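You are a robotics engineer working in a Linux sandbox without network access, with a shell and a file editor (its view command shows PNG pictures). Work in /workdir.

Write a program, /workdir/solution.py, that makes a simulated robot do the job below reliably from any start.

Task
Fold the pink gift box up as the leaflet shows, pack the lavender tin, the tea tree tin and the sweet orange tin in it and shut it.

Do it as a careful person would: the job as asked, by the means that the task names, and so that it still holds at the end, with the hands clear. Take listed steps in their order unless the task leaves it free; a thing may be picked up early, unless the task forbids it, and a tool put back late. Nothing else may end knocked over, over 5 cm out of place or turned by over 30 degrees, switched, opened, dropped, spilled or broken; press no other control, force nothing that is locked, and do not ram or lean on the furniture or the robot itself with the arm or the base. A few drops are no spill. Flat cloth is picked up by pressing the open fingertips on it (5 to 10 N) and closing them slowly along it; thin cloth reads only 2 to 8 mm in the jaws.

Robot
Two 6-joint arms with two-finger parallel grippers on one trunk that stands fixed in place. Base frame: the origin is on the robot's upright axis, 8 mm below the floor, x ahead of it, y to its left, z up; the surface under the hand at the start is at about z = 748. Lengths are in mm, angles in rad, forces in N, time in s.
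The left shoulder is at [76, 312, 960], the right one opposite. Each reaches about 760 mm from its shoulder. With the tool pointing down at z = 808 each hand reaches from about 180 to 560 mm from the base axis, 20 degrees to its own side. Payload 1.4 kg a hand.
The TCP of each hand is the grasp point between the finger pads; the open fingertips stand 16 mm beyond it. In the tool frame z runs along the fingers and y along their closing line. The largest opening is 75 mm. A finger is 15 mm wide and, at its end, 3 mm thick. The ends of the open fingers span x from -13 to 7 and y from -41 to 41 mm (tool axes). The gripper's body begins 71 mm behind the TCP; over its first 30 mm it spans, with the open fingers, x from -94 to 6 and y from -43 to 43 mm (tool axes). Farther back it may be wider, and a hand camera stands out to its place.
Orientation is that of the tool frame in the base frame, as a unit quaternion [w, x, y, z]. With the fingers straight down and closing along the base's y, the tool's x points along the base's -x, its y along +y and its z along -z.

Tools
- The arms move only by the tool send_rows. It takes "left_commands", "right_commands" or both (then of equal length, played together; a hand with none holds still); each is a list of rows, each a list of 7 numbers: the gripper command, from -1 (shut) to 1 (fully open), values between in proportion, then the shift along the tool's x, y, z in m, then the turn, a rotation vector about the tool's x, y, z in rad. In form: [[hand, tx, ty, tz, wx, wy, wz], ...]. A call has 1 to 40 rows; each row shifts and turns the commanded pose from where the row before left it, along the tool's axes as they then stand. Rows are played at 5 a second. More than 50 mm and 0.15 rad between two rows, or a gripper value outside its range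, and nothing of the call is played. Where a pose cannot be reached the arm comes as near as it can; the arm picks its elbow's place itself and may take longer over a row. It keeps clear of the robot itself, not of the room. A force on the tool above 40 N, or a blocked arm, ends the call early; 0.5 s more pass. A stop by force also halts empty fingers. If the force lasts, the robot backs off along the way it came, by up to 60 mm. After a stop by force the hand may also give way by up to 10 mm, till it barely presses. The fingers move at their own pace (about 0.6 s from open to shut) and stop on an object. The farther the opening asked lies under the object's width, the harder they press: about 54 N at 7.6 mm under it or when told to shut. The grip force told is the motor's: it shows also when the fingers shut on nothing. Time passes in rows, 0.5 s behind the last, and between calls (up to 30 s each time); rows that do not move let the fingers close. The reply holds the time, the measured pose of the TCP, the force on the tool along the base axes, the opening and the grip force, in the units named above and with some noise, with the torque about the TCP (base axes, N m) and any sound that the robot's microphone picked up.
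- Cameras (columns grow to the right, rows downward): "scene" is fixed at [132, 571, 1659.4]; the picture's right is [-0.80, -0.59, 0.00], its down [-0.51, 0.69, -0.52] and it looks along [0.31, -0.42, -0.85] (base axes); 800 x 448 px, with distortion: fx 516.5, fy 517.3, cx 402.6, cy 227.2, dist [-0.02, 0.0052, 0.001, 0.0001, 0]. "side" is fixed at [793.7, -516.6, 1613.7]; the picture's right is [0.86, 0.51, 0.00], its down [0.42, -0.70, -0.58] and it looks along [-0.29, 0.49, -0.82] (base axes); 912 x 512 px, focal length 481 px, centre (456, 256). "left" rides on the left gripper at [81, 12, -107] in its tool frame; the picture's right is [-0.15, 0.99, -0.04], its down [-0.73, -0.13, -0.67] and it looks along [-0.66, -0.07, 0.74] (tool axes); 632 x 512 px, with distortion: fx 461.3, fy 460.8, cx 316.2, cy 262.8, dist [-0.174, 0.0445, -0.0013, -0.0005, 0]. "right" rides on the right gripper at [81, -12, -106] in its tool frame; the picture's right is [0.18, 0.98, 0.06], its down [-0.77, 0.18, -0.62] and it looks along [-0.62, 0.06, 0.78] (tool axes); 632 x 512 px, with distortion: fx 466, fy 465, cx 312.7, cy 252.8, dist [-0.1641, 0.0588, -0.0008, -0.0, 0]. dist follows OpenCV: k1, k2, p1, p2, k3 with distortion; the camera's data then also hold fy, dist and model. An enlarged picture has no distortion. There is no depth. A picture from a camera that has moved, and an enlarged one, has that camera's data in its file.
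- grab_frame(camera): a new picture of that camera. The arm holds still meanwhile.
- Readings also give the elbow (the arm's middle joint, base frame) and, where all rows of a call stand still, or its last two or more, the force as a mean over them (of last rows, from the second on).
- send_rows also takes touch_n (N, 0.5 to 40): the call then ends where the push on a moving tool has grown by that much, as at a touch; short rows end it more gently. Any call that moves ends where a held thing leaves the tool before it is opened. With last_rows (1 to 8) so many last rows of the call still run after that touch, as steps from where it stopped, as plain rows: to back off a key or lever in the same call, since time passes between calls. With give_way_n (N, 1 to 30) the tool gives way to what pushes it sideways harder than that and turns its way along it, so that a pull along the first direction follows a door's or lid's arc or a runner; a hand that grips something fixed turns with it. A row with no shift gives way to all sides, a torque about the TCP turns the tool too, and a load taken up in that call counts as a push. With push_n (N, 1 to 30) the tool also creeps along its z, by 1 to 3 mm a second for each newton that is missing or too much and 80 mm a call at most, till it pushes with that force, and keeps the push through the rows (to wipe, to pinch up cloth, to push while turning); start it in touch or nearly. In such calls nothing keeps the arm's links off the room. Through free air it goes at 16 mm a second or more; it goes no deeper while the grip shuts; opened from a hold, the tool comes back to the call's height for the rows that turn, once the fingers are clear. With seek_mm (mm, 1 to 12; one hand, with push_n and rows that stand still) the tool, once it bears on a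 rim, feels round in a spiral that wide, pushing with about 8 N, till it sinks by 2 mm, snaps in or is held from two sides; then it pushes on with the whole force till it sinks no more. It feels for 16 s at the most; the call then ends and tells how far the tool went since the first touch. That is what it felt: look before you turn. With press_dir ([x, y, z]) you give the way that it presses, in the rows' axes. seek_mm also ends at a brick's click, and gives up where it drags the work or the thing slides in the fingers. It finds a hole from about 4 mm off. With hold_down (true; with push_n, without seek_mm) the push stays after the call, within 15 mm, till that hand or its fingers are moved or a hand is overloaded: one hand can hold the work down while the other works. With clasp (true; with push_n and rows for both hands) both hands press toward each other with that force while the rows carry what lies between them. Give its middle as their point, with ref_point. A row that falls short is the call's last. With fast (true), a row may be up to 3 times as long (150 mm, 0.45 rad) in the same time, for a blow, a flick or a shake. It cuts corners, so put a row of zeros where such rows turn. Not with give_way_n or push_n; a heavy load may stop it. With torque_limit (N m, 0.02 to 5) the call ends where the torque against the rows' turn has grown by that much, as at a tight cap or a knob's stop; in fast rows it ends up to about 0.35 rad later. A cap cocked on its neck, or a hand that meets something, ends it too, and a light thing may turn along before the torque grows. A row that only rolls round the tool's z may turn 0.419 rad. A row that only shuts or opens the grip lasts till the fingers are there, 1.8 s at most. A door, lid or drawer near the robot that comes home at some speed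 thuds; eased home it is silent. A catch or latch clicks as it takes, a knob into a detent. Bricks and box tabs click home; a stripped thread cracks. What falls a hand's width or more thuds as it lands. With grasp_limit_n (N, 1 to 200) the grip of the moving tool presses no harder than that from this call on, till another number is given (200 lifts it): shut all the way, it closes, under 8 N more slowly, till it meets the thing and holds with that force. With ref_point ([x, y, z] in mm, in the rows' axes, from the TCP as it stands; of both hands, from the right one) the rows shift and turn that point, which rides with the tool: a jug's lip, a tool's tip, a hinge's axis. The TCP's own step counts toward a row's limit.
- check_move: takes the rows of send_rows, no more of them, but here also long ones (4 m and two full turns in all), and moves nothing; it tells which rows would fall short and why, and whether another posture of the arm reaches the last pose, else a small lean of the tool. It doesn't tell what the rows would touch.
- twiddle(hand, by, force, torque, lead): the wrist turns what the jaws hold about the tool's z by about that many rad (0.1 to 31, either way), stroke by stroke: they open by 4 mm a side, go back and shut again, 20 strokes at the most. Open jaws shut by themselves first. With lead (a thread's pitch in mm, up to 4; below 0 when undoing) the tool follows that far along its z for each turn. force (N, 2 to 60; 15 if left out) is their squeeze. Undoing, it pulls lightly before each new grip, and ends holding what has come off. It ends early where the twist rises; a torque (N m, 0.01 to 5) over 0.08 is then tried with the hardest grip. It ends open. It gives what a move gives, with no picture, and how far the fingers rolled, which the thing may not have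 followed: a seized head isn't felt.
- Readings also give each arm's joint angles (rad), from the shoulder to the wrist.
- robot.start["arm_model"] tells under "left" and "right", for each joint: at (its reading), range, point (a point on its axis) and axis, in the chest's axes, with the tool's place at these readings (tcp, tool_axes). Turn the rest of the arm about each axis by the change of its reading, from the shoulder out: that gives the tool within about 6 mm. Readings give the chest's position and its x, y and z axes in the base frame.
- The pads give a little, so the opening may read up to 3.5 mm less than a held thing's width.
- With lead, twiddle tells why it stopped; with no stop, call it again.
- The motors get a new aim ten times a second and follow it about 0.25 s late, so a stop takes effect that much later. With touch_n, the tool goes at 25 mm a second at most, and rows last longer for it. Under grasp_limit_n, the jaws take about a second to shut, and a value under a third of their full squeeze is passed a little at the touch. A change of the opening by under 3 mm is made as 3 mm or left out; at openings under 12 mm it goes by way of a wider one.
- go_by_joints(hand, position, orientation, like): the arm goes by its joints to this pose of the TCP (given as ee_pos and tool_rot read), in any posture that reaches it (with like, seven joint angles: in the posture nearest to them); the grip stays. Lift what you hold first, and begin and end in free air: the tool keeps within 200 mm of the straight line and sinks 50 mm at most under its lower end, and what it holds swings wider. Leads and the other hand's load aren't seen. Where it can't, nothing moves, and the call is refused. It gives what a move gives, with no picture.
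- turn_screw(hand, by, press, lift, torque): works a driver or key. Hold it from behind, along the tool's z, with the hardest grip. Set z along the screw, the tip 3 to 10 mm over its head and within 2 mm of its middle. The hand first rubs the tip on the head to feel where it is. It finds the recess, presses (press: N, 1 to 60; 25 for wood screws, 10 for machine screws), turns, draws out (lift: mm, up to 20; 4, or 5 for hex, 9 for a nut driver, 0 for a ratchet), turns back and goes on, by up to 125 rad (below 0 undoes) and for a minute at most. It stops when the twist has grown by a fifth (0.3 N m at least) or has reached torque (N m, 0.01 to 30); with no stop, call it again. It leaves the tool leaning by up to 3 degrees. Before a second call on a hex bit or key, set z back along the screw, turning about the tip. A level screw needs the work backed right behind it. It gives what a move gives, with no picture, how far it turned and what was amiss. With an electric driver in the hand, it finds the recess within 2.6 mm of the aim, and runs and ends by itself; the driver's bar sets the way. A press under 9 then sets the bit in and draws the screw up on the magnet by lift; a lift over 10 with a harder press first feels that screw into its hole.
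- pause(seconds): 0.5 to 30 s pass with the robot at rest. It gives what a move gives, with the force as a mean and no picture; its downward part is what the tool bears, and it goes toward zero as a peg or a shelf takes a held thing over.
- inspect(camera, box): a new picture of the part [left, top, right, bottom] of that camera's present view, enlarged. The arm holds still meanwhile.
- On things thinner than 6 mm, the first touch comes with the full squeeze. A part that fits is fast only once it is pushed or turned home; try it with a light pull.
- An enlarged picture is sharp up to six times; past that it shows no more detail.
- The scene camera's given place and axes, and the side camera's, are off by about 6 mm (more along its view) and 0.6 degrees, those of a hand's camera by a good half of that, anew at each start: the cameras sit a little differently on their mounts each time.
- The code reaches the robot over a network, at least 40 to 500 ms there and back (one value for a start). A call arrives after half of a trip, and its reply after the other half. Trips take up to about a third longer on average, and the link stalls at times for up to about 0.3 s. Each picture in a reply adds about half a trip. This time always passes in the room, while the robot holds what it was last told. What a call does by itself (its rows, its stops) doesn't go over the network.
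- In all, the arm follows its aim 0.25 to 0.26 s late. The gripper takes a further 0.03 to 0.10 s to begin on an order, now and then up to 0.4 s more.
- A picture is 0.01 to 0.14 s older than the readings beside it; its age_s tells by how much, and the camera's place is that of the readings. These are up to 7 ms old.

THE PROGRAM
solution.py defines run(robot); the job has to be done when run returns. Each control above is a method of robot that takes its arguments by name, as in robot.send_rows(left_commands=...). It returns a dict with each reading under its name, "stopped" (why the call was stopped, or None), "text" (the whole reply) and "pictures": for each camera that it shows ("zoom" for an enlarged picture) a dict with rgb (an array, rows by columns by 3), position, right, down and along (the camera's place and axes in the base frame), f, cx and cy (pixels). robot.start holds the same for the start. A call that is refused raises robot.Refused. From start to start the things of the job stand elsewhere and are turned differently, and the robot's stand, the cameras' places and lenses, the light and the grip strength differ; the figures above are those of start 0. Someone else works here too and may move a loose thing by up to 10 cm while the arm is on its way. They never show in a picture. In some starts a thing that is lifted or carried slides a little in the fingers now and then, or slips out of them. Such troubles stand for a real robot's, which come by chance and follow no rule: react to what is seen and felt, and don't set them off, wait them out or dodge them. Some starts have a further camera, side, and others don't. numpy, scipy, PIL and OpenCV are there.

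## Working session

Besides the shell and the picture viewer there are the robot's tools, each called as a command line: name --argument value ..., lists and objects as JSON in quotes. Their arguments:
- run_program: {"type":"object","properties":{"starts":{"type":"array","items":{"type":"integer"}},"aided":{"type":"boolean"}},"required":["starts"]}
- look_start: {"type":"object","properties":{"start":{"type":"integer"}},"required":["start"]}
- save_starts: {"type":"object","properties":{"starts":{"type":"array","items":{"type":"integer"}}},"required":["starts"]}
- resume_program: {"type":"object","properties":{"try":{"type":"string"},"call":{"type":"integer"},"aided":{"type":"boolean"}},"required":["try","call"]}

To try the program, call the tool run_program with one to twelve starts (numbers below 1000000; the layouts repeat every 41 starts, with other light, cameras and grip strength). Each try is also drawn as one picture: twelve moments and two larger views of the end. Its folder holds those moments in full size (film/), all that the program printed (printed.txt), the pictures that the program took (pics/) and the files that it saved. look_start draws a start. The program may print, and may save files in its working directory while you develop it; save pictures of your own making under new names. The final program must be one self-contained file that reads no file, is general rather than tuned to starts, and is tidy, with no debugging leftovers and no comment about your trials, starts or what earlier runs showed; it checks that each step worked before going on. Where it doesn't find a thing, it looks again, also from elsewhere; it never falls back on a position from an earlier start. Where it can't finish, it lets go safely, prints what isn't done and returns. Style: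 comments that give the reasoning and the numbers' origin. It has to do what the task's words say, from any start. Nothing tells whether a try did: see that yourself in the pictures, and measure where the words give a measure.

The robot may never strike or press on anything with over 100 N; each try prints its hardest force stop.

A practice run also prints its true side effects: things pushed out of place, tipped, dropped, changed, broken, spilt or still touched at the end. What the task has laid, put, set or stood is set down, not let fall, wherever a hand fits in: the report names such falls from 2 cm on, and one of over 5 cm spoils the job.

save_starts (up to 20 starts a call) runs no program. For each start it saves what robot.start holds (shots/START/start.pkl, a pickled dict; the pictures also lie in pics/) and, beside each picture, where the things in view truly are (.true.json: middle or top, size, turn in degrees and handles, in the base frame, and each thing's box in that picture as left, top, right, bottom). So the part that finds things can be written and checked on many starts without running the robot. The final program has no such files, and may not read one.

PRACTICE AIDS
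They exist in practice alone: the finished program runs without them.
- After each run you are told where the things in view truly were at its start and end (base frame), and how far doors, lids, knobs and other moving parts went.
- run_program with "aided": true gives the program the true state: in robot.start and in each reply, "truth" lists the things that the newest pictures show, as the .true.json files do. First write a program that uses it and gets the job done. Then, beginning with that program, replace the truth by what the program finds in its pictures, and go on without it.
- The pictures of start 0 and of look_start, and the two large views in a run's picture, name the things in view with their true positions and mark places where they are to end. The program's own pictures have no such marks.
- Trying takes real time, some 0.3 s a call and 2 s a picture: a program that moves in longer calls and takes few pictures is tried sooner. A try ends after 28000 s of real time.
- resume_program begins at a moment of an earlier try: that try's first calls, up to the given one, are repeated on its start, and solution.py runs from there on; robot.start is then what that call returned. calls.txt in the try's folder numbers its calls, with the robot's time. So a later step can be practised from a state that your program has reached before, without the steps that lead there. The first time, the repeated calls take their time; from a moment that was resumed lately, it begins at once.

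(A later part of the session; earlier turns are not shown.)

```bash
cd /workdir && cat src/30_world.py src/35_edges.py
```

```text
# ---------------------------------------------------------------------------
# What is believed about the world: one Kalman filter over the arms' and cameras' errors,
# the box's place and its creases.
# ---------------------------------------------------------------------------

HANDS = ("left", "right")


class Belief:
    def __init__(self, start):
        self.at, mean, spread = {}, [], []

        def add(key, sigma, value=0.0):
            self.at[key] = np.arange(len(mean), len(mean) + len(sigma))
            mean.extend(np.broadcast_to(value, len(sigma)))
            spread.extend(sigma)

        # The spreads follow the robot's data sheet: the hand is off by 2 to 6 degrees, which
        # the small wrist motors account for, and cameras by 6 mm and 0.6 degrees or half of it.
        for hand in HANDS:
            add((hand, "joints"), rad([0.5, 0.4, 0.4, 2.8, 1.4, 2.5]))
            add((hand, "sag"), [0.004, 0.004], [0.007, 0.004])
            add((hand, "stand"), [11, 3, 2.5, 0.006, 0.007, 0.004], [0, 0, 0, 0, -0.008, 0])
            add((hand, "camera"), [3.5, 3.5, 4.5, 0.006, 0.006, 0.006])
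        for camera in ("scene", "side"):
            add((camera, "camera"), [8, 8, 8, 0.011, 0.011, 0.011])
        add("shake", [0.0] * 6)             # what the model leaves open in one picture
        add("box", [0.0] * 4)               # x, y, z, yaw
        add("creases", [0.0] * len(CREASES))
        self.x = np.array(mean, float)
        self.P = np.diag(np.square(spread))
        self.chains = {hand: Chain(start, hand) for hand in HANDS}

    def reset(self, index, value, sigma):
        self.x[index] = value
        self.P[index, :] = self.P[:, index] = 0
        self.P[index, index] = np.square(sigma)

    def loosen(self, index, sigma):
        self.P[index, index] += np.square(sigma)

    def crease(self, name):
        return self.at["creases"][CREASES.index(name)]

    def angles(self, x=None):
        return dict(zip(CREASES, (self.x if x is None else x)[self.at["creases"]]))

    def box_pose(self, x=None):
        box = (self.x if x is None else x)[self.at["box"]]
        return box[:3], about(2, box[3])

    def table(self):
        return self.x[self.at["box"][2]] - SKIN

    def panel_pose(self, name, angles=None):
        """From the flat blank to the base frame, with some creases at other angles if given."""
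        origin, turn = self.box_pose()
        R, t = panel_poses({**self.angles(), **(angles or {})})[name]
        return turn @ R, turn @ t + origin

    def on_panel(self, name, points, angles=None):
        R, t = self.panel_pose(name, angles)
        return np.asarray(points, float) @ R.T + t

    def card(self, names=NAMES, angles=None):
        return np.concatenate([self.on_panel(name, PANELS[name].points, angles) for name in names])

    def joint_error(self, hand, q, x):
        """True less read joint angles: fixed offsets, and the wrist's sag under the hand."""
        pitch = q[..., 1:4].sum(-1)
        error = np.zeros_like(q) + x[self.at[hand, "joints"]]
        error[..., 3:5] += x[self.at[hand, "sag"]] * np.stack(
            [np.sin(pitch) * np.cos(q[..., 4]), np.cos(pitch) * np.sin(q[..., 4])], axis=-1)
        return error

    def stand(self, hand, x):
        """Rotation and shift of the whole arm, turning about the middle of the work area."""
        stand, middle = x[self.at[hand, "stand"]], np.array([400.0, -100.0, 850.0])
        turn = rot(stand[3:])
        return turn, stand[:3] + middle - turn @ middle

    def tool_pose(self, hand, q, x=None):
        """Where the TCP truly is at these joint readings."""
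        x = self.x if x is None else x
        p, R = self.chains[hand].forward(q + self.joint_error(hand, q, x))
        turn, shift = self.stand(hand, x)
        return p @ turn.T + shift, turn @ R

    def joints_for(self, hand, tip, R):
        """Joint readings that truly put the fingertip there, and their room to the limits."""
        turn, shift = self.stand(hand, self.x)
        chain = self.chains[hand]
        q, _ = chain.inverse((tip - R @ TIP - shift) @ turn, turn.T @ R)
        q = q - self.joint_error(hand, q, self.x)
        return q, np.minimum(q - chain.low, chain.high - q).min(-1)

    def jacobian(self, function, x, index):
        base = function(x)
        columns = []
        for i in index:
            moved = x.copy()
            moved[i] += 1e-5
            columns.append((function(moved) - base) / 1e-5)
        return np.array(columns).T

    def update(self, index, J, residual, sigma):
        """Kalman update with measurements J @ (change of x[index]) = residual."""
        weighted = J / np.square(np.broadcast_to(sigma, len(J)))[:, None]
        information = J.T @ weighted
        gain = self.P[:, index] @ np.linalg.inv(
            np.eye(len(index)) + information @ self.P[np.ix_(index, index)])
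        self.x = self.x + gain @ (weighted.T @ residual)
        self.P = self.P - gain @ information @ self.P[index, :]
        self.P = (self.P + self.P.T) / 2

    def nudged(self, distance):
        """The box may have been shifted by about this much, and turned to match."""
        self.loosen(self.at["box"], [distance, distance, 0, distance / 130])

    def touched(self, hand, q, height):
        """At these joint readings the fingertip was felt to be that high over the table."""
        def above(x):
            p, R = self.tool_pose(hand, q, x)
            return (p + R @ TIP)[2:] - x[self.at["box"][2]] + SKIN

        index = np.r_[self.arm_index(hand), self.at["box"]]
        self.update(index, self.jacobian(above, self.x, index), height - above(self.x), 1.2)

    def arm_index(self, hand):
        return np.concatenate([self.at[hand, part] for part in ("joints", "sag", "stand")])


class View:
    """A picture with its camera, placed by the belief rather than by the readings."""

    def __init__(self, belief, camera, picture, arm=None):
        self.belief, self.camera, self.rgb = belief, camera, picture["rgb"]
        self.smooth = cv2.GaussianBlur(self.rgb.astype(np.float32), (0, 0), 0.8)
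        self.focal = np.array([picture["f"], picture.get("fy", picture["f"])])
        self.centre = np.array([picture["cx"], picture["cy"]]) - 0.5    # as array indices
        self.dist = np.array(picture.get("dist", [0] * 5), float)
        self.position = np.array(picture["position"], float)
        self.axes = np.array([picture[key] for key in ("right", "down", "along")], float).T
        self.index = np.r_[belief.at[camera, "camera"], belief.at["shake"]]
        self.q = None
        if arm is not None:                 # a hand camera is kept in the tool's frame
            self.q = arm.q + arm.slack()
            self.position, self.axes = arm.mount
            self.index = np.r_[self.index, belief.arm_index(camera)]

    def mount(self, x):
        error = x[self.belief.at[self.camera, "camera"]]
        return self.position + error[:3], rot(error[3:]) @ self.axes

    def pose(self, x=None):
        x = self.belief.x if x is None else x
        position, axes = self.mount(x)
        if self.q is not None:
            p, R = self.belief.tool_pose(self.camera, self.q, x)
            position, axes = p + R @ position, R @ axes
        shake = x[self.belief.at["shake"]]
        return position + shake[:3], rot(shake[3:]) @ axes

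    def pixels(self, points, pose=None):
        """Pixels of points; those behind or far beside the lens get absurd ones."""
        position, axes = pose or self.pose()
        local = (points - position) @ axes
        u, v = np.moveaxis(np.clip(local[..., :2] / np.maximum(local[..., 2:], 1), -9, 9), -1, 0)
        k1, k2, p1, p2, k3 = self.dist
        r2 = np.minimum(u * u + v * v, 1.8)
        gain = 1 + r2 * (k1 + r2 * (k2 + r2 * k3))
        return self.centre + self.focal * np.stack(
            [u * gain + 2 * p1 * u * v + p2 * (r2 + 2 * u * u),
             v * gain + p1 * (r2 + 2 * v * v) + 2 * p2 * u * v], axis=-1)

    def inside(self, pixels, border=3):
        size = np.array(self.rgb.shape[1::-1])
        return ((pixels > border) & (pixels < size - 1 - border)).all(-1)


def sample(image, pixels):
    pixels = pixels.astype(np.float32)
    return cv2.remap(image, pixels[..., 0], pixels[..., 1], cv2.INTER_LINEAR,
                     borderMode=cv2.BORDER_REPLICATE)


def pinkness(rgb):
    """Blue and red against green: about 0.3 higher on the card than on wood or grey."""
    log = np.log(rgb + 12.0)
    return log[..., 2] + 0.6 * log[..., 0] - 1.6 * log[..., 1]


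def edge_geometry(belief, x):
    """Cut-edge points in the base frame, with their outward normals and their panels' normals."""
    origin, turn = belief.box_pose(x)
    poses = panel_poses(belief.angles(x))
    R = (turn @ np.array([poses[name][0] for name in NAMES]))[EDGE_OWNERS]
    t = (np.array([poses[name][1] for name in NAMES]) @ turn.T + origin)[EDGE_OWNERS]
    return (np.einsum("nij,nj->ni", R, EDGE_POINTS) + t,
            np.einsum("nij,nj->ni", R, EDGE_NORMALS), R[:, :, 2])


def best_match(A, offsets, tries, rng):
    """Pick for each edge point one of its candidate offsets so that all agree with A @ z.

    z has a unit normal prior. The search anneals from several draws of that prior and returns
    the chosen offsets with their weights (near 1: agrees, near 0: hidden or mismatched).
    """
    U, S, _ = np.linalg.svd(A, full_matrices=False)
    A = (U * S)[:, S > 0.3]
    rows, best = np.arange(len(A)), None
    reach = np.linalg.norm(A, axis=1)
    for attempt in range(tries):
        z = rng.normal(size=A.shape[1]) * (attempt > 0)
        for share in np.r_[np.geomspace(0.8, 0.02, 11), 0, 0]:
            scale = 0.7 + share * reach
            chosen = offsets[rows, np.abs(offsets - (A @ z)[:, None]).argmin(1)]
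            weight = 1 / (1 + ((chosen - A @ z) / (2 * scale)) ** 2) ** 2
            weighted = A * (weight / scale ** 2)[:, None]
            z = np.linalg.solve(weighted.T @ A + np.eye(len(z)), weighted.T @ chosen)
        score = weight.sum() - z @ z / 2
        if best is None or score > best[0]:
            best = score, chosen, weight
    return best[1:]


def align(view, index, outline, contrast, noise, least):
    """Update the belief so that a model's edges lie on the picture's.

    outline(x) gives the edges' pixels at the state x, the pixels of points a little outside
    them, of points a little along them, and which of them can be seen. contrast(grid, seen)
    scores the places on a line across each edge. Returns each edge point's agreement; with
    less than `least` of it in all, the belief stays as it was.
    """
    belief = view.belief
    index = index[np.diag(belief.P)[index] > 1e-12]
    values, vectors = np.linalg.eigh(belief.P[np.ix_(index, index)])
    root = vectors * np.sqrt(np.maximum(values, 0))
    rng = np.random.default_rng(0)
    before, x = (belief.x, belief.P), belief.x
    for stage in range(3):
        pixels, outside, along, seen = outline(x)
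        across = unit(along - pixels) @ [[0, 1], [-1, 0]]
        across *= np.where(np.sum(across * (outside - pixels), 1) < 0, -1, 1)[:, None]
        seen = seen() & view.inside(pixels, -30 if stage == 0 else 3)
        agreement = np.zeros(len(pixels))
        if seen.sum() < least:
            break
        J = belief.jacobian(lambda x: np.sum(outline(x)[0] * across, 1)[seen], x, index)
        reach = int(min(70, 5 + 3 * np.linalg.norm(J @ root, axis=1).max()) if stage == 0 else 12 / stage)
        steps = np.arange(-reach - 4, reach + 4.1, 0.5)
        grid = pixels[seen, None] + across[seen, None] * steps[:, None]
        score = contrast(grid, seen) * view.inside(grid)
        left, middle, right = score[:, :-2], score[:, 1:-1], score[:, 2:]
        peak = (middle > left) & (middle >= right) & (middle > 1)
        place = steps[1:-1] + 0.25 * (right - left) / np.maximum(2 * middle - left - right, 1e-6)
        strongest = np.argsort(-middle * peak, axis=1)[:, :4]
        offsets = np.take_along_axis(np.where(peak, place, 1e3), strongest, 1)
        belief.x, belief.P = before
        chosen, agreement[seen] = best_match(J @ root, offsets + (J @ (x - belief.x)[index])[:, None],
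                                             12 if stage == 0 else 1, rng)
        belief.update(index, J, chosen, noise / np.sqrt(agreement[seen] + 1e-12))
        x = belief.x
    view.matched = pixels[seen], agreement[seen]  # DEV
    if agreement.sum() < least:
        belief.x, belief.P = before
        agreement[:] = 0
    return agreement


def fall(image, grid):
    """How much the image drops from inside to outside at each place of the grid's rows."""
    profile = cv2.GaussianBlur(sample(image, grid), (13, 1), 2.2)
    drop = np.zeros_like(profile)
    drop[:, 3:-3] = profile[:, :-6] - profile[:, 6:]
    return drop


# One finger's outline as its camera sees it (tool frame, y from the pad outward).
FINGER_OUTLINE = np.array([[7, 23.9, -50], [7, 7.9, -11.5], [7, 3.15, 16], [7, 0.4, 16],
                           [-6.8, 0.4, 16], [-39, 0.4, -31]])


def fit_fingers(view, opening):
    """Correct a hand camera's place by where the black fingers show in its picture."""
    points, along = [], []
    for a, b, count in zip(FINGER_OUTLINE, FINGER_OUTLINE[1:], (6, 8, 3, 5, 8)):
        points += list(a + np.linspace(0, 1, count + 4)[2:-2, None] * (b - a))
        along += [unit(b - a)] * count
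    points = np.array(points) + [0, opening / 2, 0]
    points, along = np.r_[points, points * [1, -1, 1]], np.r_[along, np.multiply(along, [-1, 1, -1])]

    def outline(x):
        pixels, ahead = view.pixels(np.array([points, points + along]), view.mount(x))
        return pixels, pixels + (ahead - pixels) @ [[0, 1], [-1, 0]], ahead, lambda: True

    dark = -view.smooth.max(2)
    return align(view, view.belief.at[view.camera, "camera"], outline,
                 lambda grid, _: fall(dark, grid) / 25, 1.2, 0.6 * len(points)).any()


def fit_box(view):
    """Correct the belief by the box's cut edges; returns how many edge points agree."""
    belief = view.belief
    belief.reset(belief.at["shake"], 0, [0.4] * 3 + [0.0012] * 3)
    pink = pinkness(view.smooth)
    dark = cv2.dilate(cv2.erode((view.smooth.mean(2) < 55).astype(np.uint8), np.ones((11, 11))),
                      np.ones((19, 19))).astype(np.float32)

    def outline(x):
        points, normals, faces = edge_geometry(belief, x)
        points = points + SKIN * faces
        return (*view.pixels(points + [0 * normals, normals, np.cross(normals, faces)], view.pose(x)),
                lambda: True)

    return align(view, np.r_[view.index, belief.at["box"], belief.at["creases"]], outline,
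                 lambda grid, _: fall(pink, grid) / 0.06 * (sample(dark, grid) < 0.5), 1.0, 25).sum()
```

```bash
cd /workdir && cat src/40_arm.py src/45_look.py src/50_plan.py
```

```text
# ---------------------------------------------------------------------------
# Moving the arms
# ---------------------------------------------------------------------------

STIFFNESS = np.array([80, 80, 80, 10, 10, 10]) * 1e3    # N mm per rad, from pressing on the table
STICTION = np.array([4, 14, 9, 8, 9, 7]) * 1e-3         # rad that each joint trails its command
FLEX = 0.085            # the gears give by this share of what the motors do, unseen by the readings
FULL_OPENING = 75.0


def quaternion(R):
    vector = rotvec(R)
    angle = np.linalg.norm(vector)
    return [float(v) for v in np.r_[np.cos(angle / 2), np.sin(angle / 2) * unit(vector)]]


class Arm:
    """One arm: its readings, the pose last commanded, and paths turned into rows."""

    def __init__(self, belief, hand, start):
        self.belief, self.hand, self.chain = belief, hand, belief.chains[hand]
        self.read(start)
        self.command = self.q.copy()        # joints of the commanded pose
        self.goal = self.q.copy()           # joints that this command is meant to give
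        self.heading = np.zeros(6)          # which way each joint last moved, -1 to 1
        self.droop = np.zeros(6)            # what each joint has been found to fall short by
        self.force = np.zeros(3)            # what the fingertip is told to press with
        self.bearing = 0.0                  # where between the fingers, along the tool's y
        self.grip = FULL_OPENING
        picture = start["pictures"][hand]
        p, R = self.chain.forward(self.q)
        axes = np.array([picture[key] for key in ("right", "down", "along")]).T
        self.mount = R.T @ (picture["position"] - p), R.T @ axes

    def read(self, reply):
        q = self.chain.from_reading(reply[self.hand + "_joint angles"])
        # The angles are rounded to 1 mrad, the position more finely: let it correct them.
        J = self.chain.tip_jacobian(q)
        miss = reply[self.hand + "_ee_pos"] - self.chain.forward(q)[0]
        self.q = q + J @ np.linalg.solve(J.T @ J + 1e4 * np.eye(3), miss)
        self.opening = reply[self.hand + "_opening"]
        self.squeeze = reply[self.hand + "_grasp_force"]

    def give(self, q, force):
        """How far the motors lag their command while the fingertip presses with that force."""
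        J = self.chain.tip_jacobian(q, self.bearing)
        return (J @ np.asarray(force, float)[..., None])[..., 0] / STIFFNESS

    def slack(self):
        """True less read angles from the load, and from 0.15 degrees of play in the first gear."""
        return self.heading * [-0.0026, 0, 0, 0, 0, 0] - FLEX * self.give(self.q, self.force)

    def pose(self, q=None):
        """True fingertip and tool axes, by default as now read."""
        p, R = self.belief.tool_pose(self.hand, self.q + self.slack() if q is None else q)
        return p + R @ TIP, R

    def loaded(self, q, force):
        """The command under which the fingertip, held at joints q, presses with that force."""
        return q + (1 + FLEX) * self.give(q, force)

    def joints(self, tips, axes):
        return self.belief.joints_for(self.hand, np.asarray(tips, float), np.asarray(axes))

    def rest(self):
        """Joint angles that fold the arm away to its own side, with the hand high up."""
        return np.array([0.35 * np.sign(self.chain.base[1]), 0.0, 1.75, 1.25, 0.0, 0.0])

    def line(self, poses, step=15.0):
        """Joint goals, one a row, along straight lines through these (fingertip, axes) poses."""
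        tips, axes = [], []
        tip, R = self.pose(self.goal)
        for next_tip, next_R in poses:
            turn = rotvec(next_R @ R.T)
            count = int(np.ceil(max(np.linalg.norm(next_tip - tip), 170 * np.linalg.norm(turn), 0.1) / step))
            for share in np.arange(1, count + 1) / count:
                tips.append(tip + share * (next_tip - tip))
                axes.append(rot(share * turn) @ R)
            tip, R = next_tip, next_R
        goals, room = self.joints(tips, axes)
        if room.min() < -0.02:
            raise Failed(f"the {self.hand} hand cannot reach along its way")
        return goals

    def swing(self, goal):
        """Joint goals straight to the given one, eased at both ends."""
        coarse = self.chain.forward(np.linspace(self.goal, goal, 9))
        length = max(np.linalg.norm(np.diff(coarse[0], axis=0), axis=1).sum() / 26,
                     sum(np.linalg.norm(rotvec(b @ a.T)) for a, b in zip(coarse[1], coarse[1][1:])) / 0.085)
        share = np.linspace(0, 1, int(length) + 3)[1:, None]
        return self.goal + share ** 2 * (3 - 2 * share) * (goal - self.goal)

    def rows(self, goal, force, grip):
        """Rows that lead the soft joints to the goal, ahead by their friction and load."""
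        self.heading = np.clip(self.heading + (goal - self.goal) / 0.003, -1, 1)
        self.goal, self.force, self.grip = goal, force, float(grip)
        command = self.loaded(goal, force) + STICTION * self.heading + self.droop
        return self.rows_to(np.clip(command, self.chain.low + 0.03, self.chain.high - 0.03))

    def steps(self, goals, forces=None, grips=None):
        """(joint goal, fingertip force, opening) for each row; the last two stay if not given."""
        return list(zip(goals, np.broadcast_to(self.force if forces is None else forces, (len(goals), 3)),
                        np.broadcast_to(self.grip if grips is None else grips, len(goals))))

    def relax(self):
        self.command, self.goal, self.force = self.q.copy(), self.q.copy(), np.zeros(3)

    def rows_to(self, command):
        (p, next_p), (R, next_R) = self.chain.forward(np.array([self.command, command]))
        shift, turn = R.T @ (next_p - p), rotvec(R.T @ next_R)
        if np.linalg.norm(shift) > 48 or np.linalg.norm(turn) > 0.145:      # a row's limits
            return self.rows_to((self.command + command) / 2) + self.rows_to(command)
        self.command = command
        return [[2 * self.grip / FULL_OPENING - 1, *map(float, shift / 1000), *map(float, turn)]]


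class Rig:
    """Both arms and the cameras, with the belief that they feed."""

    def __init__(self, robot):
        self.robot = robot
        self.belief = Belief(robot.start)
        self.arms = {hand: Arm(self.belief, hand, robot.start) for hand in HANDS}
        self.left, self.right = self.arms["left"], self.arms["right"]
        self.heard = ""

    def other(self, arm):
        return self.left if arm is self.right else self.right

    def take(self, reply):
        for arm in self.arms.values():
            arm.read(reply)
        self.heard += reply["text"]

    def play(self, steps, **options):
        """Run the steps of one arm, or equally many of both at once."""
        done, count = 0, min(map(len, steps.values()))
        while done < count:
            before = {arm: dict(vars(arm)) for arm in steps}
            rows, reached = {arm.hand + "_commands": [] for arm in steps}, []
            while done < count and len(reached) < 33:   # a step may take several of the 40 rows
                parts = [arm.rows(*steps[arm][done]) for arm in steps]
                done += 1
                reached += [done] * max(map(len, parts))
                for own, part in zip(rows.values(), parts):
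                    own += part + [part[-1][:1] + [0.0] * 6] * (len(reached) - len(own) - len(part))
            # A row that falls short would shift all later ones, so none may.
            verdict = self.robot.check_move(**rows)["text"]
            if "would fall short" in verdict:
                for arm, state in before.items():
                    vars(arm).update(state)
                raise Failed(verdict)
            reply = self.robot.send_rows(**rows, **options)
            self.take(reply)
            if reply["stopped"] or "out of reach" in reply["text"]:
                for arm in steps:
                    arm.relax()
                # Card that comes off one finger in the course of a fold ends a call too.
                slip = re.search(r"stopped in row (\d+).*left the tool", reply["text"])
                if not slip:
                    raise Failed(reply["stopped"] or "an arm fell short")
                done = reached[min(int(slip[1]), len(reached)) - 1]

    def anchor(self, arm):
        """Rows are relative, so tell the robot outright which pose they are to count from."""
        p, R = arm.chain.forward(arm.q)
        arm.relax()
        self.take(self.robot.go_by_joints(hand=arm.hand, position=[float(v) for v in p],
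                                          orientation=quaternion(R)))

    def move(self, arm, goals, forces=None, grips=None, **options):
        self.play({arm: arm.steps(goals, forces, grips)}, **options)

    def travel(self, arm, goals):
        """A move that ends in free air, where any miss tells how the joints droop."""
        self.move(arm, goals, np.zeros(3))
        arm.droop = arm.droop + 0.3 * np.clip(arm.goal - arm.q, -0.008, 0.008)

    def view(self, camera):
        picture = self.robot.grab_frame(camera=camera)["pictures"][camera]
        return View(self.belief, camera, picture, self.arms.get(camera))


def glance(rig, arm):
    """Look at the box from where the hand is; returns how many edge points agree."""
    return fit_box(rig.view(arm.hand))


# ---------------------------------------------------------------------------
# Choosing how to hold a hand
# ---------------------------------------------------------------------------

# Balls (x, y, z, radius) that cover the arm, fitted to where check_move reports a meeting.
TOOL_BALLS = np.array(
    [[-8, 0, -18, 14], [-12, 0, -45, 20], [-50, 0, -55, 18], [-44, 0, -110, 32], [-44, 0, -143, 28],
     [-44, 0, -169, 35], [86, 0, -112, 24], [45, 0, -114, 10]]
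    + [[x, y, -80, 14] for x in (-6, -44, -84) for y in (-32, 32)]
    + [[x, y, -60, 16] for x in (-8, -80) for y in (-14, 14)], float)
FINGER_BALLS = np.r_[np.zeros((len(TOOL_BALLS) - 4, 3)), [-Y, Y, -Y, Y]] / 2    # shift per mm of opening
WRIST_BALLS = np.array([[-70, 0, -3, 48], [-45, 0, -41, 28], [0, 0, -72, 51]], float)
FOREARM_BALLS = np.array([[0, 0, 0, 54], [-52, 0, 25, 56], [-55, 0, 85, 44], [-58, 0, 140, 38],
                          [-60, 0, 195, 40]], float)
RADII = np.r_[np.r_[TOOL_BALLS, WRIST_BALLS, FOREARM_BALLS][:, 3], 50]       # the last: upper arm
SHELF_FRONT, SHELF_LOW, SHELF_HIGH = 162, 777, 858      # the robot's own base plate


def balls(chain, q, opening):
    """Middles of the balls at joint angles q."""
    p, R = chain.forward(q)
    links = chain.links(q)
    fore, wrist = (about(2, q[..., 0]) @ about(1, q[..., 1:last].sum(-1)) for last in (3, 4))
    return np.concatenate([p[..., None, :] + (TOOL_BALLS[:, :3] + opening * FINGER_BALLS) @ R.swapaxes(-1, -2),
                           links[..., 3:, :] + WRIST_BALLS[:, :3] @ wrist.swapaxes(-1, -2),
                           links[..., 1:2, :] + FOREARM_BALLS[:, :3] @ fore.swapaxes(-1, -2),
                           0.3 * links[..., :1, :] + 0.7 * links[..., 1:2, :]], axis=-2)


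def arm_gap(first, second):
    """Least distance between two arms' balls."""
    square = ((first ** 2).sum(-1)[..., None] + (second ** 2).sum(-1)[..., None, :]
              - 2 * first @ second.swapaxes(-1, -2))
    return (np.sqrt(np.maximum(square, 0)) - RADII[:, None] - RADII).min((-1, -2))


def shelf_gap(centres):
    height = np.maximum(np.maximum(centres[..., 2] - SHELF_HIGH, SHELF_LOW - centres[..., 2]), 0)
    return (np.hypot(np.maximum(centres[..., 0] - SHELF_FRONT, 0), height) - RADII).min(-1)


def hand_gap(points, tips, axes, opening=0.0):
    """Least distance from the points to the hand, for each pose of its fingertip."""
    local = (points - tips[..., None, :]).astype(np.float32) @ axes.astype(np.float32)
    x, y, back = local[..., 0], np.abs(local[..., 1]), -local[..., 2]
    thickness = np.clip(0.415 * back - 3.5, 3.1 + 0.175 * back, 24)
    finger = np.max([-back, back - 90, x - 7, -0.83 * (x + 7 + 0.68 * back),
                     opening / 2 - y - 50 * (opening == 0), 0.95 * (y - opening / 2 - thickness)], axis=0)
    body = np.max([72 - back, back - 215, x - 7, -94 - x, y - 43], axis=0)
    camera = np.sqrt((x - 86) ** 2 + y ** 2 + (back - 128) ** 2) - 26
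    return np.minimum(np.minimum(finger, body), camera).min(-1)


def standing(axes):
    """Height of the fingertip's middle when its lowest corner touches a level face."""
    return 7 * np.abs(axes[..., 2, 0]) + 3.1 * np.abs(axes[..., 2, 1])


def leeway(arm, tips, axes, forces=np.zeros(3), opening=0.0):
    """Room (mm) that poses leave to the joints' limits, the shelf and the table; and their balls.

    The robot checks the commanded pose, which a pressing arm lags well behind, so both count.
    """
    q, room = arm.joints(tips, axes)
    command = arm.loaded(q, forces)
    chain = arm.chain
    room = np.minimum(room, np.minimum(command - chain.low + [0, 0, 0.1, 0, 0, 0], chain.high - command).min(-1))
    centres = balls(chain, np.stack([q, command], axis=-2), opening)
    above = (centres[..., 0, 3:, 2] - RADII[3:]).min(-1) - arm.belief.table()
    return np.min([250 * room - 8, shelf_gap(centres).min(-1) - 6, above - 8], axis=0), centres


def orientations(directions=70, rolls=12):
    """Tool axes spread evenly over the ways of pointing down, leaning by up to 65 degrees."""
    number = np.arange(directions)[:, None]
    tilt, heading = np.arccos(1 - 0.58 * number / directions), number * np.pi * (3 - 5 ** 0.5)
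    roll = np.arange(rolls) * 2 * np.pi / rolls
    axes = (about(2, heading) @ about(1, np.pi - tilt) @ about(2, roll + heading)).reshape(-1, 3, 3)
    return axes[np.abs(axes[:, 2, 1]) < 0.6]    # a finger pressed down far on its back digs into card


ORIENTATIONS = orientations()
HOVER = 115.0           # fingertips travel this high over the table


def hover(arm, tip, axes):
    """A place in free air over the tip, drawn in towards the arm as far as its reach needs."""
    inward = unit((arm.chain.base - tip) * [1, 1, 0])
    top = max(arm.belief.table() + HOVER, arm.belief.card()[:, 2].max() + 30, tip[2] + 20)
    shifts = np.array([0, 15, -15, 30, -30, 45, 60, 80])
    places = np.r_[tip[:2], top] + shifts[:, None] * inward
    return places[np.argmax(np.minimum(leeway(arm, places, axes)[0], 25) - 0.1 * np.abs(shifts))]


def swing_gap(rig, arm, first, last):
    """Least room on a swing from one set of joint angles to another."""
    q = np.linspace(first, last, 14)
    p, axes = rig.belief.tool_pose(arm.hand, q)
    tips, centres, other = p + axes @ TIP, balls(arm.chain, q, arm.grip), rig.other(arm)
    others = balls(other.chain, np.array([other.goal, other.command]), other.grip)
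    return min(arm_gap(centres[:, None], others).min(), shelf_gap(centres).min(),
               hand_gap(rig.belief.card(), tips, axes, arm.grip).min(),
               tips[:, 2].min() - rig.belief.table() - 70)


def swing_to(rig, arm, goal):
    """Take a hand from free air to these joint angles, by a detour where the way is tight."""
    middle = (arm.goal + goal) / 2
    routes = [[goal], [middle - [0, 0.25, 0, 0, 0, 0], goal], [(middle + arm.rest()) / 2, goal],
              [arm.rest(), goal]]
    gaps = [min(swing_gap(rig, arm, a, b) for a, b in zip([arm.goal] + route, route)) for route in routes]
    for stop in routes[np.argmax(np.minimum(gaps, 25) - np.arange(len(routes)))]:
        rig.travel(arm, arm.swing(stop))


def rise(rig, arm):
    """Lift a hand straight off the work and on into free air."""
    tip, axes = arm.pose(arm.goal)
    top = hover(arm, tip, axes)
    if top[2] > tip[2] + 21:
        halfway = tip + (top - tip) * [0.25, 0.25, 0.5]
        rig.travel(arm, arm.line([(halfway, axes), (top, axes)]))


def come_over(rig, arm, tip, axes, opening=0.0):
    rise(rig, arm)
    arm.grip = opening
    swing_to(rig, arm, arm.joints(hover(arm, tip, axes), axes)[0])


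def sink(rig, arm, tip, axes):
    """Lower a hand that hovers over the tip, slowing down at the end."""
    top = arm.pose(arm.goal)[0]
    way = [tip + (top - tip) * [0.25, 0.25, 0.5], tip + 5 * Z, tip]
    rig.travel(arm, arm.line([(place, axes) for place in way]))


def park(rig, arm):
    rise(rig, arm)
    if np.abs(arm.goal - arm.rest()).max() > 0.1:
        swing_to(rig, arm, arm.rest())


def shut(rig, arm, force):
    """Close the fingers, which is slow under a limit, until they press."""
    for _ in range(6):
        rig.move(arm, [arm.goal], None, 0.0, grasp_limit_n=force)
        if arm.squeeze > 0.4 * force or arm.opening < 1:
            return


def land(rig, arm, tip, axes):
    """Set the fingers down in this pose. Returns False if there is nothing to stand on."""
    goals = arm.line([(tip, axes)], 3.5)
    rig.move(arm, np.r_[goals, goals[-1:]], np.r_[np.zeros((len(goals), 3)), [-2.5 * Z]])
    softness = arm.chain.tip_jacobian(arm.goal)[:, 2] @ arm.give(arm.goal, Z)    # mm per N in free air
    for force in (5, 7.5):
        height = arm.pose()[0][2]
        rig.move(arm, [arm.goal], -force * Z)
        if height - arm.pose()[0][2] < 0.25 * 2.5 * softness:
            arm.goal = arm.q + arm.slack()
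            rig.belief.touched(arm.hand, arm.goal, tip[2] - rig.belief.table())
            return True
    return False


class Holds:
    """The best few hundred ways for an arm to press on one of these spots, clear of the card."""

    def __init__(self, arm, spots, prices, card):
        tips = spots[:, None] + standing(ORIENTATIONS)[:, None] * Z
        reach = arm.joints(tips, ORIENTATIONS)[1]
        spot, turn = np.nonzero(reach >= min(0.08, reach.max()))
        tips, axes = tips[spot, turn], ORIENTATIONS[turn]
        room, centres = leeway(arm, tips, axes, -HOLD * Z)
        card = card[card[:, 2] > arm.belief.table() + 25][::2]
        if len(card):
            room = np.minimum(room, 2 * hand_gap(card, tips, axes) - 10)
        price = prices[spot] + 12 * (1 + axes[:, 2, 2])     # an upright hand presses more truly
        order = np.argsort(price - worth(room))
        good = max(np.sum(room > 5), 50)
        keep = order[:good:1 + good // 400]
        self.spot, self.axes, self.room, self.price, self.centres = (
            part[keep] for part in (spot, axes, room, price, centres.astype(np.float32)))

    def best(self, others):
        """Score, spot number and axes of the hold that best keeps off the other arm's balls."""
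        room = self.room
        for other in others.astype(np.float32):
            room = np.minimum(room, arm_gap(self.centres, other).min(-1) - 12)
        score = worth(room) - self.price
        return score.max(), self.spot[score.argmax()], self.axes[score.argmax()]


def worth(room):
    """Room counts fully up to 15 mm and hardly beyond 40; a lack of it counts tenfold."""
    return np.interp(room, [-1000, 0, 15, 40], [-10000, 0, 15, 22])


def hold(rig, arm, spot, axes, force):
    """Press the box onto the table with the shut fingers."""
    come_over(rig, arm, rig.belief.on_panel("floor", spot), axes)
    glance(rig, arm)
    tip = rig.belief.on_panel("floor", spot) + standing(axes) * Z
    sink(rig, arm, tip + 12 * Z, axes)
    if not land(rig, arm, tip, axes):
        raise Failed("the box was not under the holding hand")
    rig.move(arm, [arm.goal] * 3, np.outer([0.5, 0.75, 1], -force * Z))
    rig.belief.nudged(2.0)


def let_go(rig, arm):
    """Take the push off a hand, so that it does not spring, and lift it."""
    rig.move(arm, [arm.goal] * 3, np.outer([0.6, 0.25, 0], arm.force))
    rise(rig, arm)
```

```bash
cd /workdir && cat src/60_fold.py src/65_push.py src/70_front.py; cat dev/mk.sh dev/log.sh dev/e18.py
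```

```text
# ---------------------------------------------------------------------------
# Folding a panel up from the table with one hand
#
# The card springs back to 0.58 of a fold's angle beyond the first 15 degrees. A panel that is
# to stand upright by itself therefore has to be folded right over and pressed flat.
# ---------------------------------------------------------------------------

PRESS = 24.0            # N; with a friction of 0.5, finger and table then each bear 12 N sideways
LEVEL = rad(-2)         # the lean at which one open finger is on the card, the other on the table


def sprung(angle):
    return 0.58 * (angle - rad(14.5))


def carried(name):
    """The panel and all that hang on it."""
    return [name] + [child for other in CREASES if PANELS[other].parent == name
                     for child in carried(other)]


class Straddle:
    """Hand poses with one finger on either side of a crease that lies on the table.

    Places are complex numbers: outward from the crease, and up. A positive lean tips the hand
    inward, `pitch` tips it along the crease, and `roll` is the side that its camera is on.
    """

    def __init__(self, arm, name, along, roll, pitch=0.0):
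        self.arm, self.name, self.panel = arm, name, PANELS[name]
        self.origin = self.panel.pivot + along * np.abs(self.panel.axis)
        self.upright = rot(self.panel.outward * pitch) @ frame(-Z, roll * self.panel.axis)
        self.outer = self.upright[:, 1] @ self.panel.outward    # the outer finger's side in the tool
        outline = self.panel.outline.astype(np.float32)
        self.depth = max(depth for depth in np.arange(38, 51, 0.25) if cv2.pointPolygonTest(
            outline, tuple((self.origin + depth * self.panel.outward)[:2]), False) >= 0)

    def edge(self, angles=None):
        R, t = panel_poses({**self.arm.belief.angles(), **(angles or {})})[self.name]
        edge = R @ (self.origin + self.depth * self.panel.outward) + t - self.origin
        return edge @ self.panel.outward + 1j * edge[2]

    def force(self, inward, down):
        return -inward * self.arm.belief.box_pose()[1] @ self.panel.outward - down * Z

    def pose(self, place, lean, aside=0.0):
        """The middle between the fingertips lies `aside` from the place, towards the outer one."""
        origin, turn = self.arm.belief.box_pose()
        axes = turn @ rot(self.panel.axis * lean) @ self.upright
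        point = self.origin + place.real * self.panel.outward + place.imag * Z
        corner = 7 * np.clip(5 * self.upright[2, 0], -1, 1)     # a pitched finger touches with this
        return origin + turn @ point + axes @ [-corner, self.outer * aside, 0], axes

    def heeled(self, lean, opening):
        """The pose with the inner fingertip on its spot."""
        return self.pose(SKIN * 1j - self.heel, lean, opening / 2)

    def stroke(self, leans):
        """Poses that turn about the inner fingertip while the outer pad carries the edge."""
        edge = self.edge()
        heel = self.heel = min(FULL_OPENING - 5 - edge.real, 46)
        poses = [self.heeled(LEVEL, FULL_OPENING)]
        for lean in leans:
            crease = heel * np.exp(-1j * (lean - LEVEL))
            span = crease.real + np.sqrt(max(self.depth ** 2 - (edge.imag - crease.imag) ** 2, 0))
            poses.append(self.heeled(lean, span))
        return poses



def pry(rig, hand, lean):
    """Raise a panel's edge: no finger fits under flat card, so friction has to lift it.

    The inner finger presses the neighbouring panel down, the outer one squeezes the cut edge,
    and the hand tips inward.
    """
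    arm = hand.arm
    tip, axes = hand.stroke([])[0]
    sink(rig, arm, tip + 12 * Z, axes)
    if not land(rig, arm, tip, axes):
        raise Failed(f"there is nothing under the {hand.name}")
    miss = arm.pose()[0] - tip
    poses = [(tip + miss, axes) for tip, axes in hand.stroke(np.linspace(LEVEL, lean, 9))[1:]]
    arm.bearing = -28 * hand.outer          # leaves an eighth of the push on the outer finger
    rig.move(arm, [arm.goal] * 3, np.outer([0.5, 0.75, 1], -PRESS * Z))
    arm.grip = 14.0
    rig.move(arm, arm.line(poses[:1] * 4), hand.force(6.5, PRESS), grasp_limit_n=13)
    arm.bearing = -42 * hand.outer          # beyond the inner finger, to lift with the outer one
    rig.move(arm, arm.line(poses[1:], 10), hand.force(6.5, PRESS - 2))
    # Open and come upright about the inner fingertip, which would drag the card if it moved.
    openings = np.r_[np.linspace(arm.opening, FULL_OPENING, 5)[1:], [FULL_OPENING] * 5]
    leans = np.r_[[lean] * 3, np.linspace(lean, rad(8), 6)]
    miss = arm.pose()[0] - hand.heeled(lean, arm.opening)[0]
    tips, axes = zip(*map(hand.heeled, leans, openings))
    arm.bearing = -33 * hand.outer
    rig.move(arm, arm.joints(tips + miss, axes)[0], np.outer([15] + [10] * 6 + [5, 0], -Z), openings)
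    arm.bearing = 0.0
    rig.belief.reset(rig.belief.crease(hand.name), np.angle(hand.edge()) + rad(25), rad(20))
    rig.belief.nudged(5.0)


def grid(xs, ys):
    """Spots on the inner face of the flat blank."""
    return np.array([[x, y, SKIN] for x in xs for y in ys], float)


# ---------------------------------------------------------------------------
# Folds that take both hands: one holds the box down, the other pushes
# ---------------------------------------------------------------------------

HOLD = 20.0             # N


class Way:
    """A hand's path: fingertips, tool axes and forces, with a price for what speaks against it."""

    def __init__(self, arm, poses, forces, price=0.0, opening=0.0):
        self.arm, self.price, self.opening = arm, price, opening
        self.tips, self.axes = map(np.array, zip(*poses))
        self.forces = np.broadcast_to(forces, self.tips.shape)

    def room(self):
        return leeway(self.arm, self.tips, self.axes, self.forces, np.max(self.opening))


def plan_pair(rig, ways, spots, prices, card):
    """Choose one of the ways and a hold for the other hand: score, the way's number, spot, axes."""
    rooms = [way.room() for way in ways]
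    scores = np.array([worth(room.min()) - way.price for way, (room, _) in zip(ways, rooms)])
    best = -np.inf, None, None, None
    for arm in {way.arm for way in ways}:
        places = rig.belief.on_panel("floor", spots)
        across = 0.03 * places[:, 1] * np.sign(arm.chain.base[1])       # arms had better not cross
        holds = Holds(rig.other(arm), places, prices + across - across.min(), card)
        for number in [n for n in np.argsort(-scores) if ways[n].arm is arm][:10]:
            way, centres = ways[number], rooms[number][1]
            if scores[number] + worth(np.inf) < best[0]:
                break
            ends = np.c_[way.tips[[0, -1], :2], [rig.belief.table() + HOVER] * 2]
            score, spot, axes = holds.best(np.r_[centres[np.linspace(0, len(centres) - 1, 6).astype(int)],
                                                 leeway(arm, ends, way.axes[[0, -1]])[1]])
            if scores[number] + score > best[0]:
                best = scores[number] + score, number, spots[spot], axes
    return best


def shove(rig, arm, goals, forces, grips=None, **options):
    """Move a pushing hand, while the holding one pushes back with half its level force."""
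    holder = rig.other(arm)
    forces = np.broadcast_to(forces, (len(goals), 3))
    back = holder.force * Z - forces * [0.5, 0.5, 0]
    rig.play({arm: arm.steps(goals, forces, grips), holder: holder.steps([holder.goal] * len(goals), back)},
             **options)


def follow(rig, way, **options):
    shove(rig, way.arm, way.arm.joints(way.tips, way.axes)[0], way.forces,
          way.opening if np.ndim(way.opening) else None, **options)


def ear_way(belief, name, arm, roll, pitch, angles):
    """The way of a hand that pinches an ear from above and turns it about its crease.

    The folded side is softer than the ear's fresh crease, so a mere push would only tip it.
    It is held a little outward, which lifts the ear's lower edge clear of the floor.
    """
    panel, side = PANELS[name], PANELS[PANELS[name].parent]
    spot = side.pivot + 31 * side.outward + panel.pivot + 46 * panel.outward
    axes = about(2, pitch) @ frame(-side.outward, roll * panel.outward)
    poses = [belief.panel_pose(name, {panel.parent: rad(87), name: angle}) for angle in angles]
    return Way(arm, [(R @ spot + t, R @ axes) for R, t in poses], np.zeros(3), 10 * abs(pitch))


def fold_ear(rig, name):
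    belief = rig.belief
    now = belief.angles()[name]
    angles = np.linspace(now, rad(168), 19)
    choices, ways = [], []
    for choice in itertools.product(rig.arms.values(), (1, -1), rad([-24, -12, 0, 12, 24])):
        free = ear_way(belief, name, *choice, angles).room()[0] > 5
        first = np.argmax(free)         # wide jaws catch an ear that is up to 25 degrees behind
        last = first + np.argmin(np.r_[free[first:], False]) - 1
        if angles[first] < now + rad(25) and last > first + 4:
            choices.append((*choice, angles[first:last + 1]))
            ways.append(ear_way(belief, name, *choices[-1]))
            ways[-1].price += 30 * min(angles[-1] - angles[last], 0.3) + 10 * (angles[first] - angles[last])
    card = np.concatenate([belief.card()] + [belief.card([name], {name: angle}) for angle in angles[::6]])
    spots = grid((-70, -35, 0, 35, 70), (-145, -85, 0, 85, 150))
    score, number, spot, axes = plan_pair(rig, ways, spots, 0.02 * np.abs(spots[:, 0]), card)
    arm, roll, pitch, angles = choices[number]
    park(rig, arm)
    hold(rig, rig.other(arm), spot, axes, 12)
    come_over(rig, arm, ways[number].tips[0], ways[number].axes[0], 32 + 80 * (angles[0] - now))
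    glance(rig, arm)
    back = np.linspace(angles[-1], max(sprung(angles[-1]), angles[0]), 7)
    way = ear_way(belief, name, arm, roll, pitch, np.r_[angles, angles[-1], back])
    sink(rig, arm, way.tips[0], way.axes[0])
    shut(rig, arm, 15)
    follow(rig, way)
    rig.move(arm, [arm.goal], None, 22.0)
    belief.reset(belief.crease(name), back[-1], rad(10))
    park(rig, arm)
    let_go(rig, rig.other(arm))


def roll_way(arm, along, roll, pitch):
    """The way of a hand that pushes the front up, over the ears and down inside."""
    hand, lean, angles = Straddle(arm, "front", along, roll, pitch), rad(-25), arm.belief.angles()
    wall, top, inner = TOP_Y - WALL_Y, INNER_Y - TOP_Y, Straddle(arm, "inner", along, roll).depth
    edge = np.exp(1j * np.cumsum([angles[name] for name in ("front", "top", "inner")])) @ [wall, top, inner]
    steps = []

    def add(place, lean, opening, push):
        """The inner finger's tip is at the place."""
        steps.append((hand.pose(place, lean, opening / 2), hand.force(-push.real, -push.imag), opening))

    def under(edge):
        """Where the fingertip is when the edge lies on the finger's back."""
        reach = min(15, edge.imag - 4)
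        return edge + (3.1 + 0.175 * reach - 1j * reach) * np.exp(1j * lean)

    # The lowest crease has the longest lever, so the whole front rises until it meets the sides.
    add(under(edge) + 10, lean, 0, 0j)
    add(under(edge) + 3, lean, 0, 0j)
    add(under(edge), lean, 0, -3 + 0j)
    add(under(edge), lean, 0, -6 + 0j)
    for angle in np.linspace(np.angle(edge), rad(100), 17)[1:]:
        out = np.exp(1j * angle)
        add(under(abs(edge) * out), lean, 0, (3j - np.clip(3 / np.tan(angle + 0.2), 0.5, 6)) * out)
    radius = inner - 15
    for angle in rad(np.arange(130, 181, 10)):
        out = np.exp(1j * angle)
        add(1j * wall + (top + radius - 1j * SKIN) * out + 3, lean, 0, 7.5j * out)
    # The hand comes upright and opens, so that its outer finger can go down behind the wall.
    for back, opening in zip(np.r_[np.linspace(lean, 0.03, 5)[1:], [0.03] * 4], [0, 0, 0, 0, 14, 26, 38, 50]):
        add(1j * (wall + SKIN) - top - radius, back, opening, -8j)
    for angle, spare in ((195, 9), (210, 5), (225, 2), (240, 0), (250, 0)):
        place = 1j * wall - top + (radius - 1j * SKIN) * np.exp(1j * rad(angle))
        add(place, 0.0, SKIN + spare - place.real, -1 - 9j * np.cos(rad(angle - 190)))
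    poses, forces, openings = zip(*steps)
    return Way(arm, poses, forces, 15 * abs(pitch) + 0.05 * abs(along), np.array(openings))


def roll_front(rig):
    belief = rig.belief
    choices = list(itertools.product(rig.arms.values(), (-55, -20, 20, 55), (1, -1), rad([-30, -15, 0, 15, 30])))
    ways = [roll_way(*choice) for choice in choices]
    card = np.r_[belief.card(), belief.card(["inner"], dict(front=np.pi / 2, top=np.pi / 2, inner=0))]
    spots = grid((-55, -28, 0, 28, 55), (8, 22))
    score, number, spot, axes = plan_pair(rig, ways, spots, 0.02 * np.abs(spots[:, 0]), card)
    arm = ways[number].arm
    park(rig, arm)
    hold(rig, rig.other(arm), spot, axes, HOLD)
    come_over(rig, arm, ways[number].tips[0], ways[number].axes[0])
    glance(rig, arm)
    way = roll_way(*choices[number])
    sink(rig, arm, way.tips[0], way.axes[0])
    follow(rig, way, grasp_limit_n=200)
    shut(rig, arm, 30)
    shove(rig, arm, [arm.goal] * 2, np.zeros(3))
    rig.move(arm, [arm.goal], None, 36.0)
    park(rig, arm)
    let_go(rig, rig.other(arm))
#!/bin/bash
# dev/mk.sh EXPERIMENT : builds solution.py = src + devtools + experiment
cd /workdir; cat src/*.py dev/devtools.py dev/$1.py > solution.py; python3 -m py_compile solution.py
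#!/bin/bash
cut -c1-${1:-230} $(ls -d /workdir/runs/* | tail -1)/log.txt
RESUME='/workdir/runs/053_start3/cp_ears.pkl'
def experiment(rig):
    global SPLIT
    b=rig.belief; arm=rig.right; SPLIT=2
    hs=[Straddle(a,'inner',x,r) for a in rig.arms.values() for x in(-20,0,20) for r in(1,-1)]
    sc=[leeway(h.arm,*map(np.array,zip(*h.stroke([0,.35,.7]))),-PRESS*Z,75)[0].min() for h in hs]; P(sc); h=hs[np.argmax(sc)]; arm=h.arm
    for k in range(4):
        come_over(rig,arm,*h.stroke([])[0],75); glance(rig,arm); S(rig,'inner')
        if h.edge().imag>10 or k==3: break
        pry(rig,h,rad(40))
    checkpoint(rig,'inner')
    roll_front(rig); S(rig,'front'); sync(rig)
    park(rig,rig.left); park(rig,rig.right); snap(rig,'end'); checkpoint(rig,'front')
```

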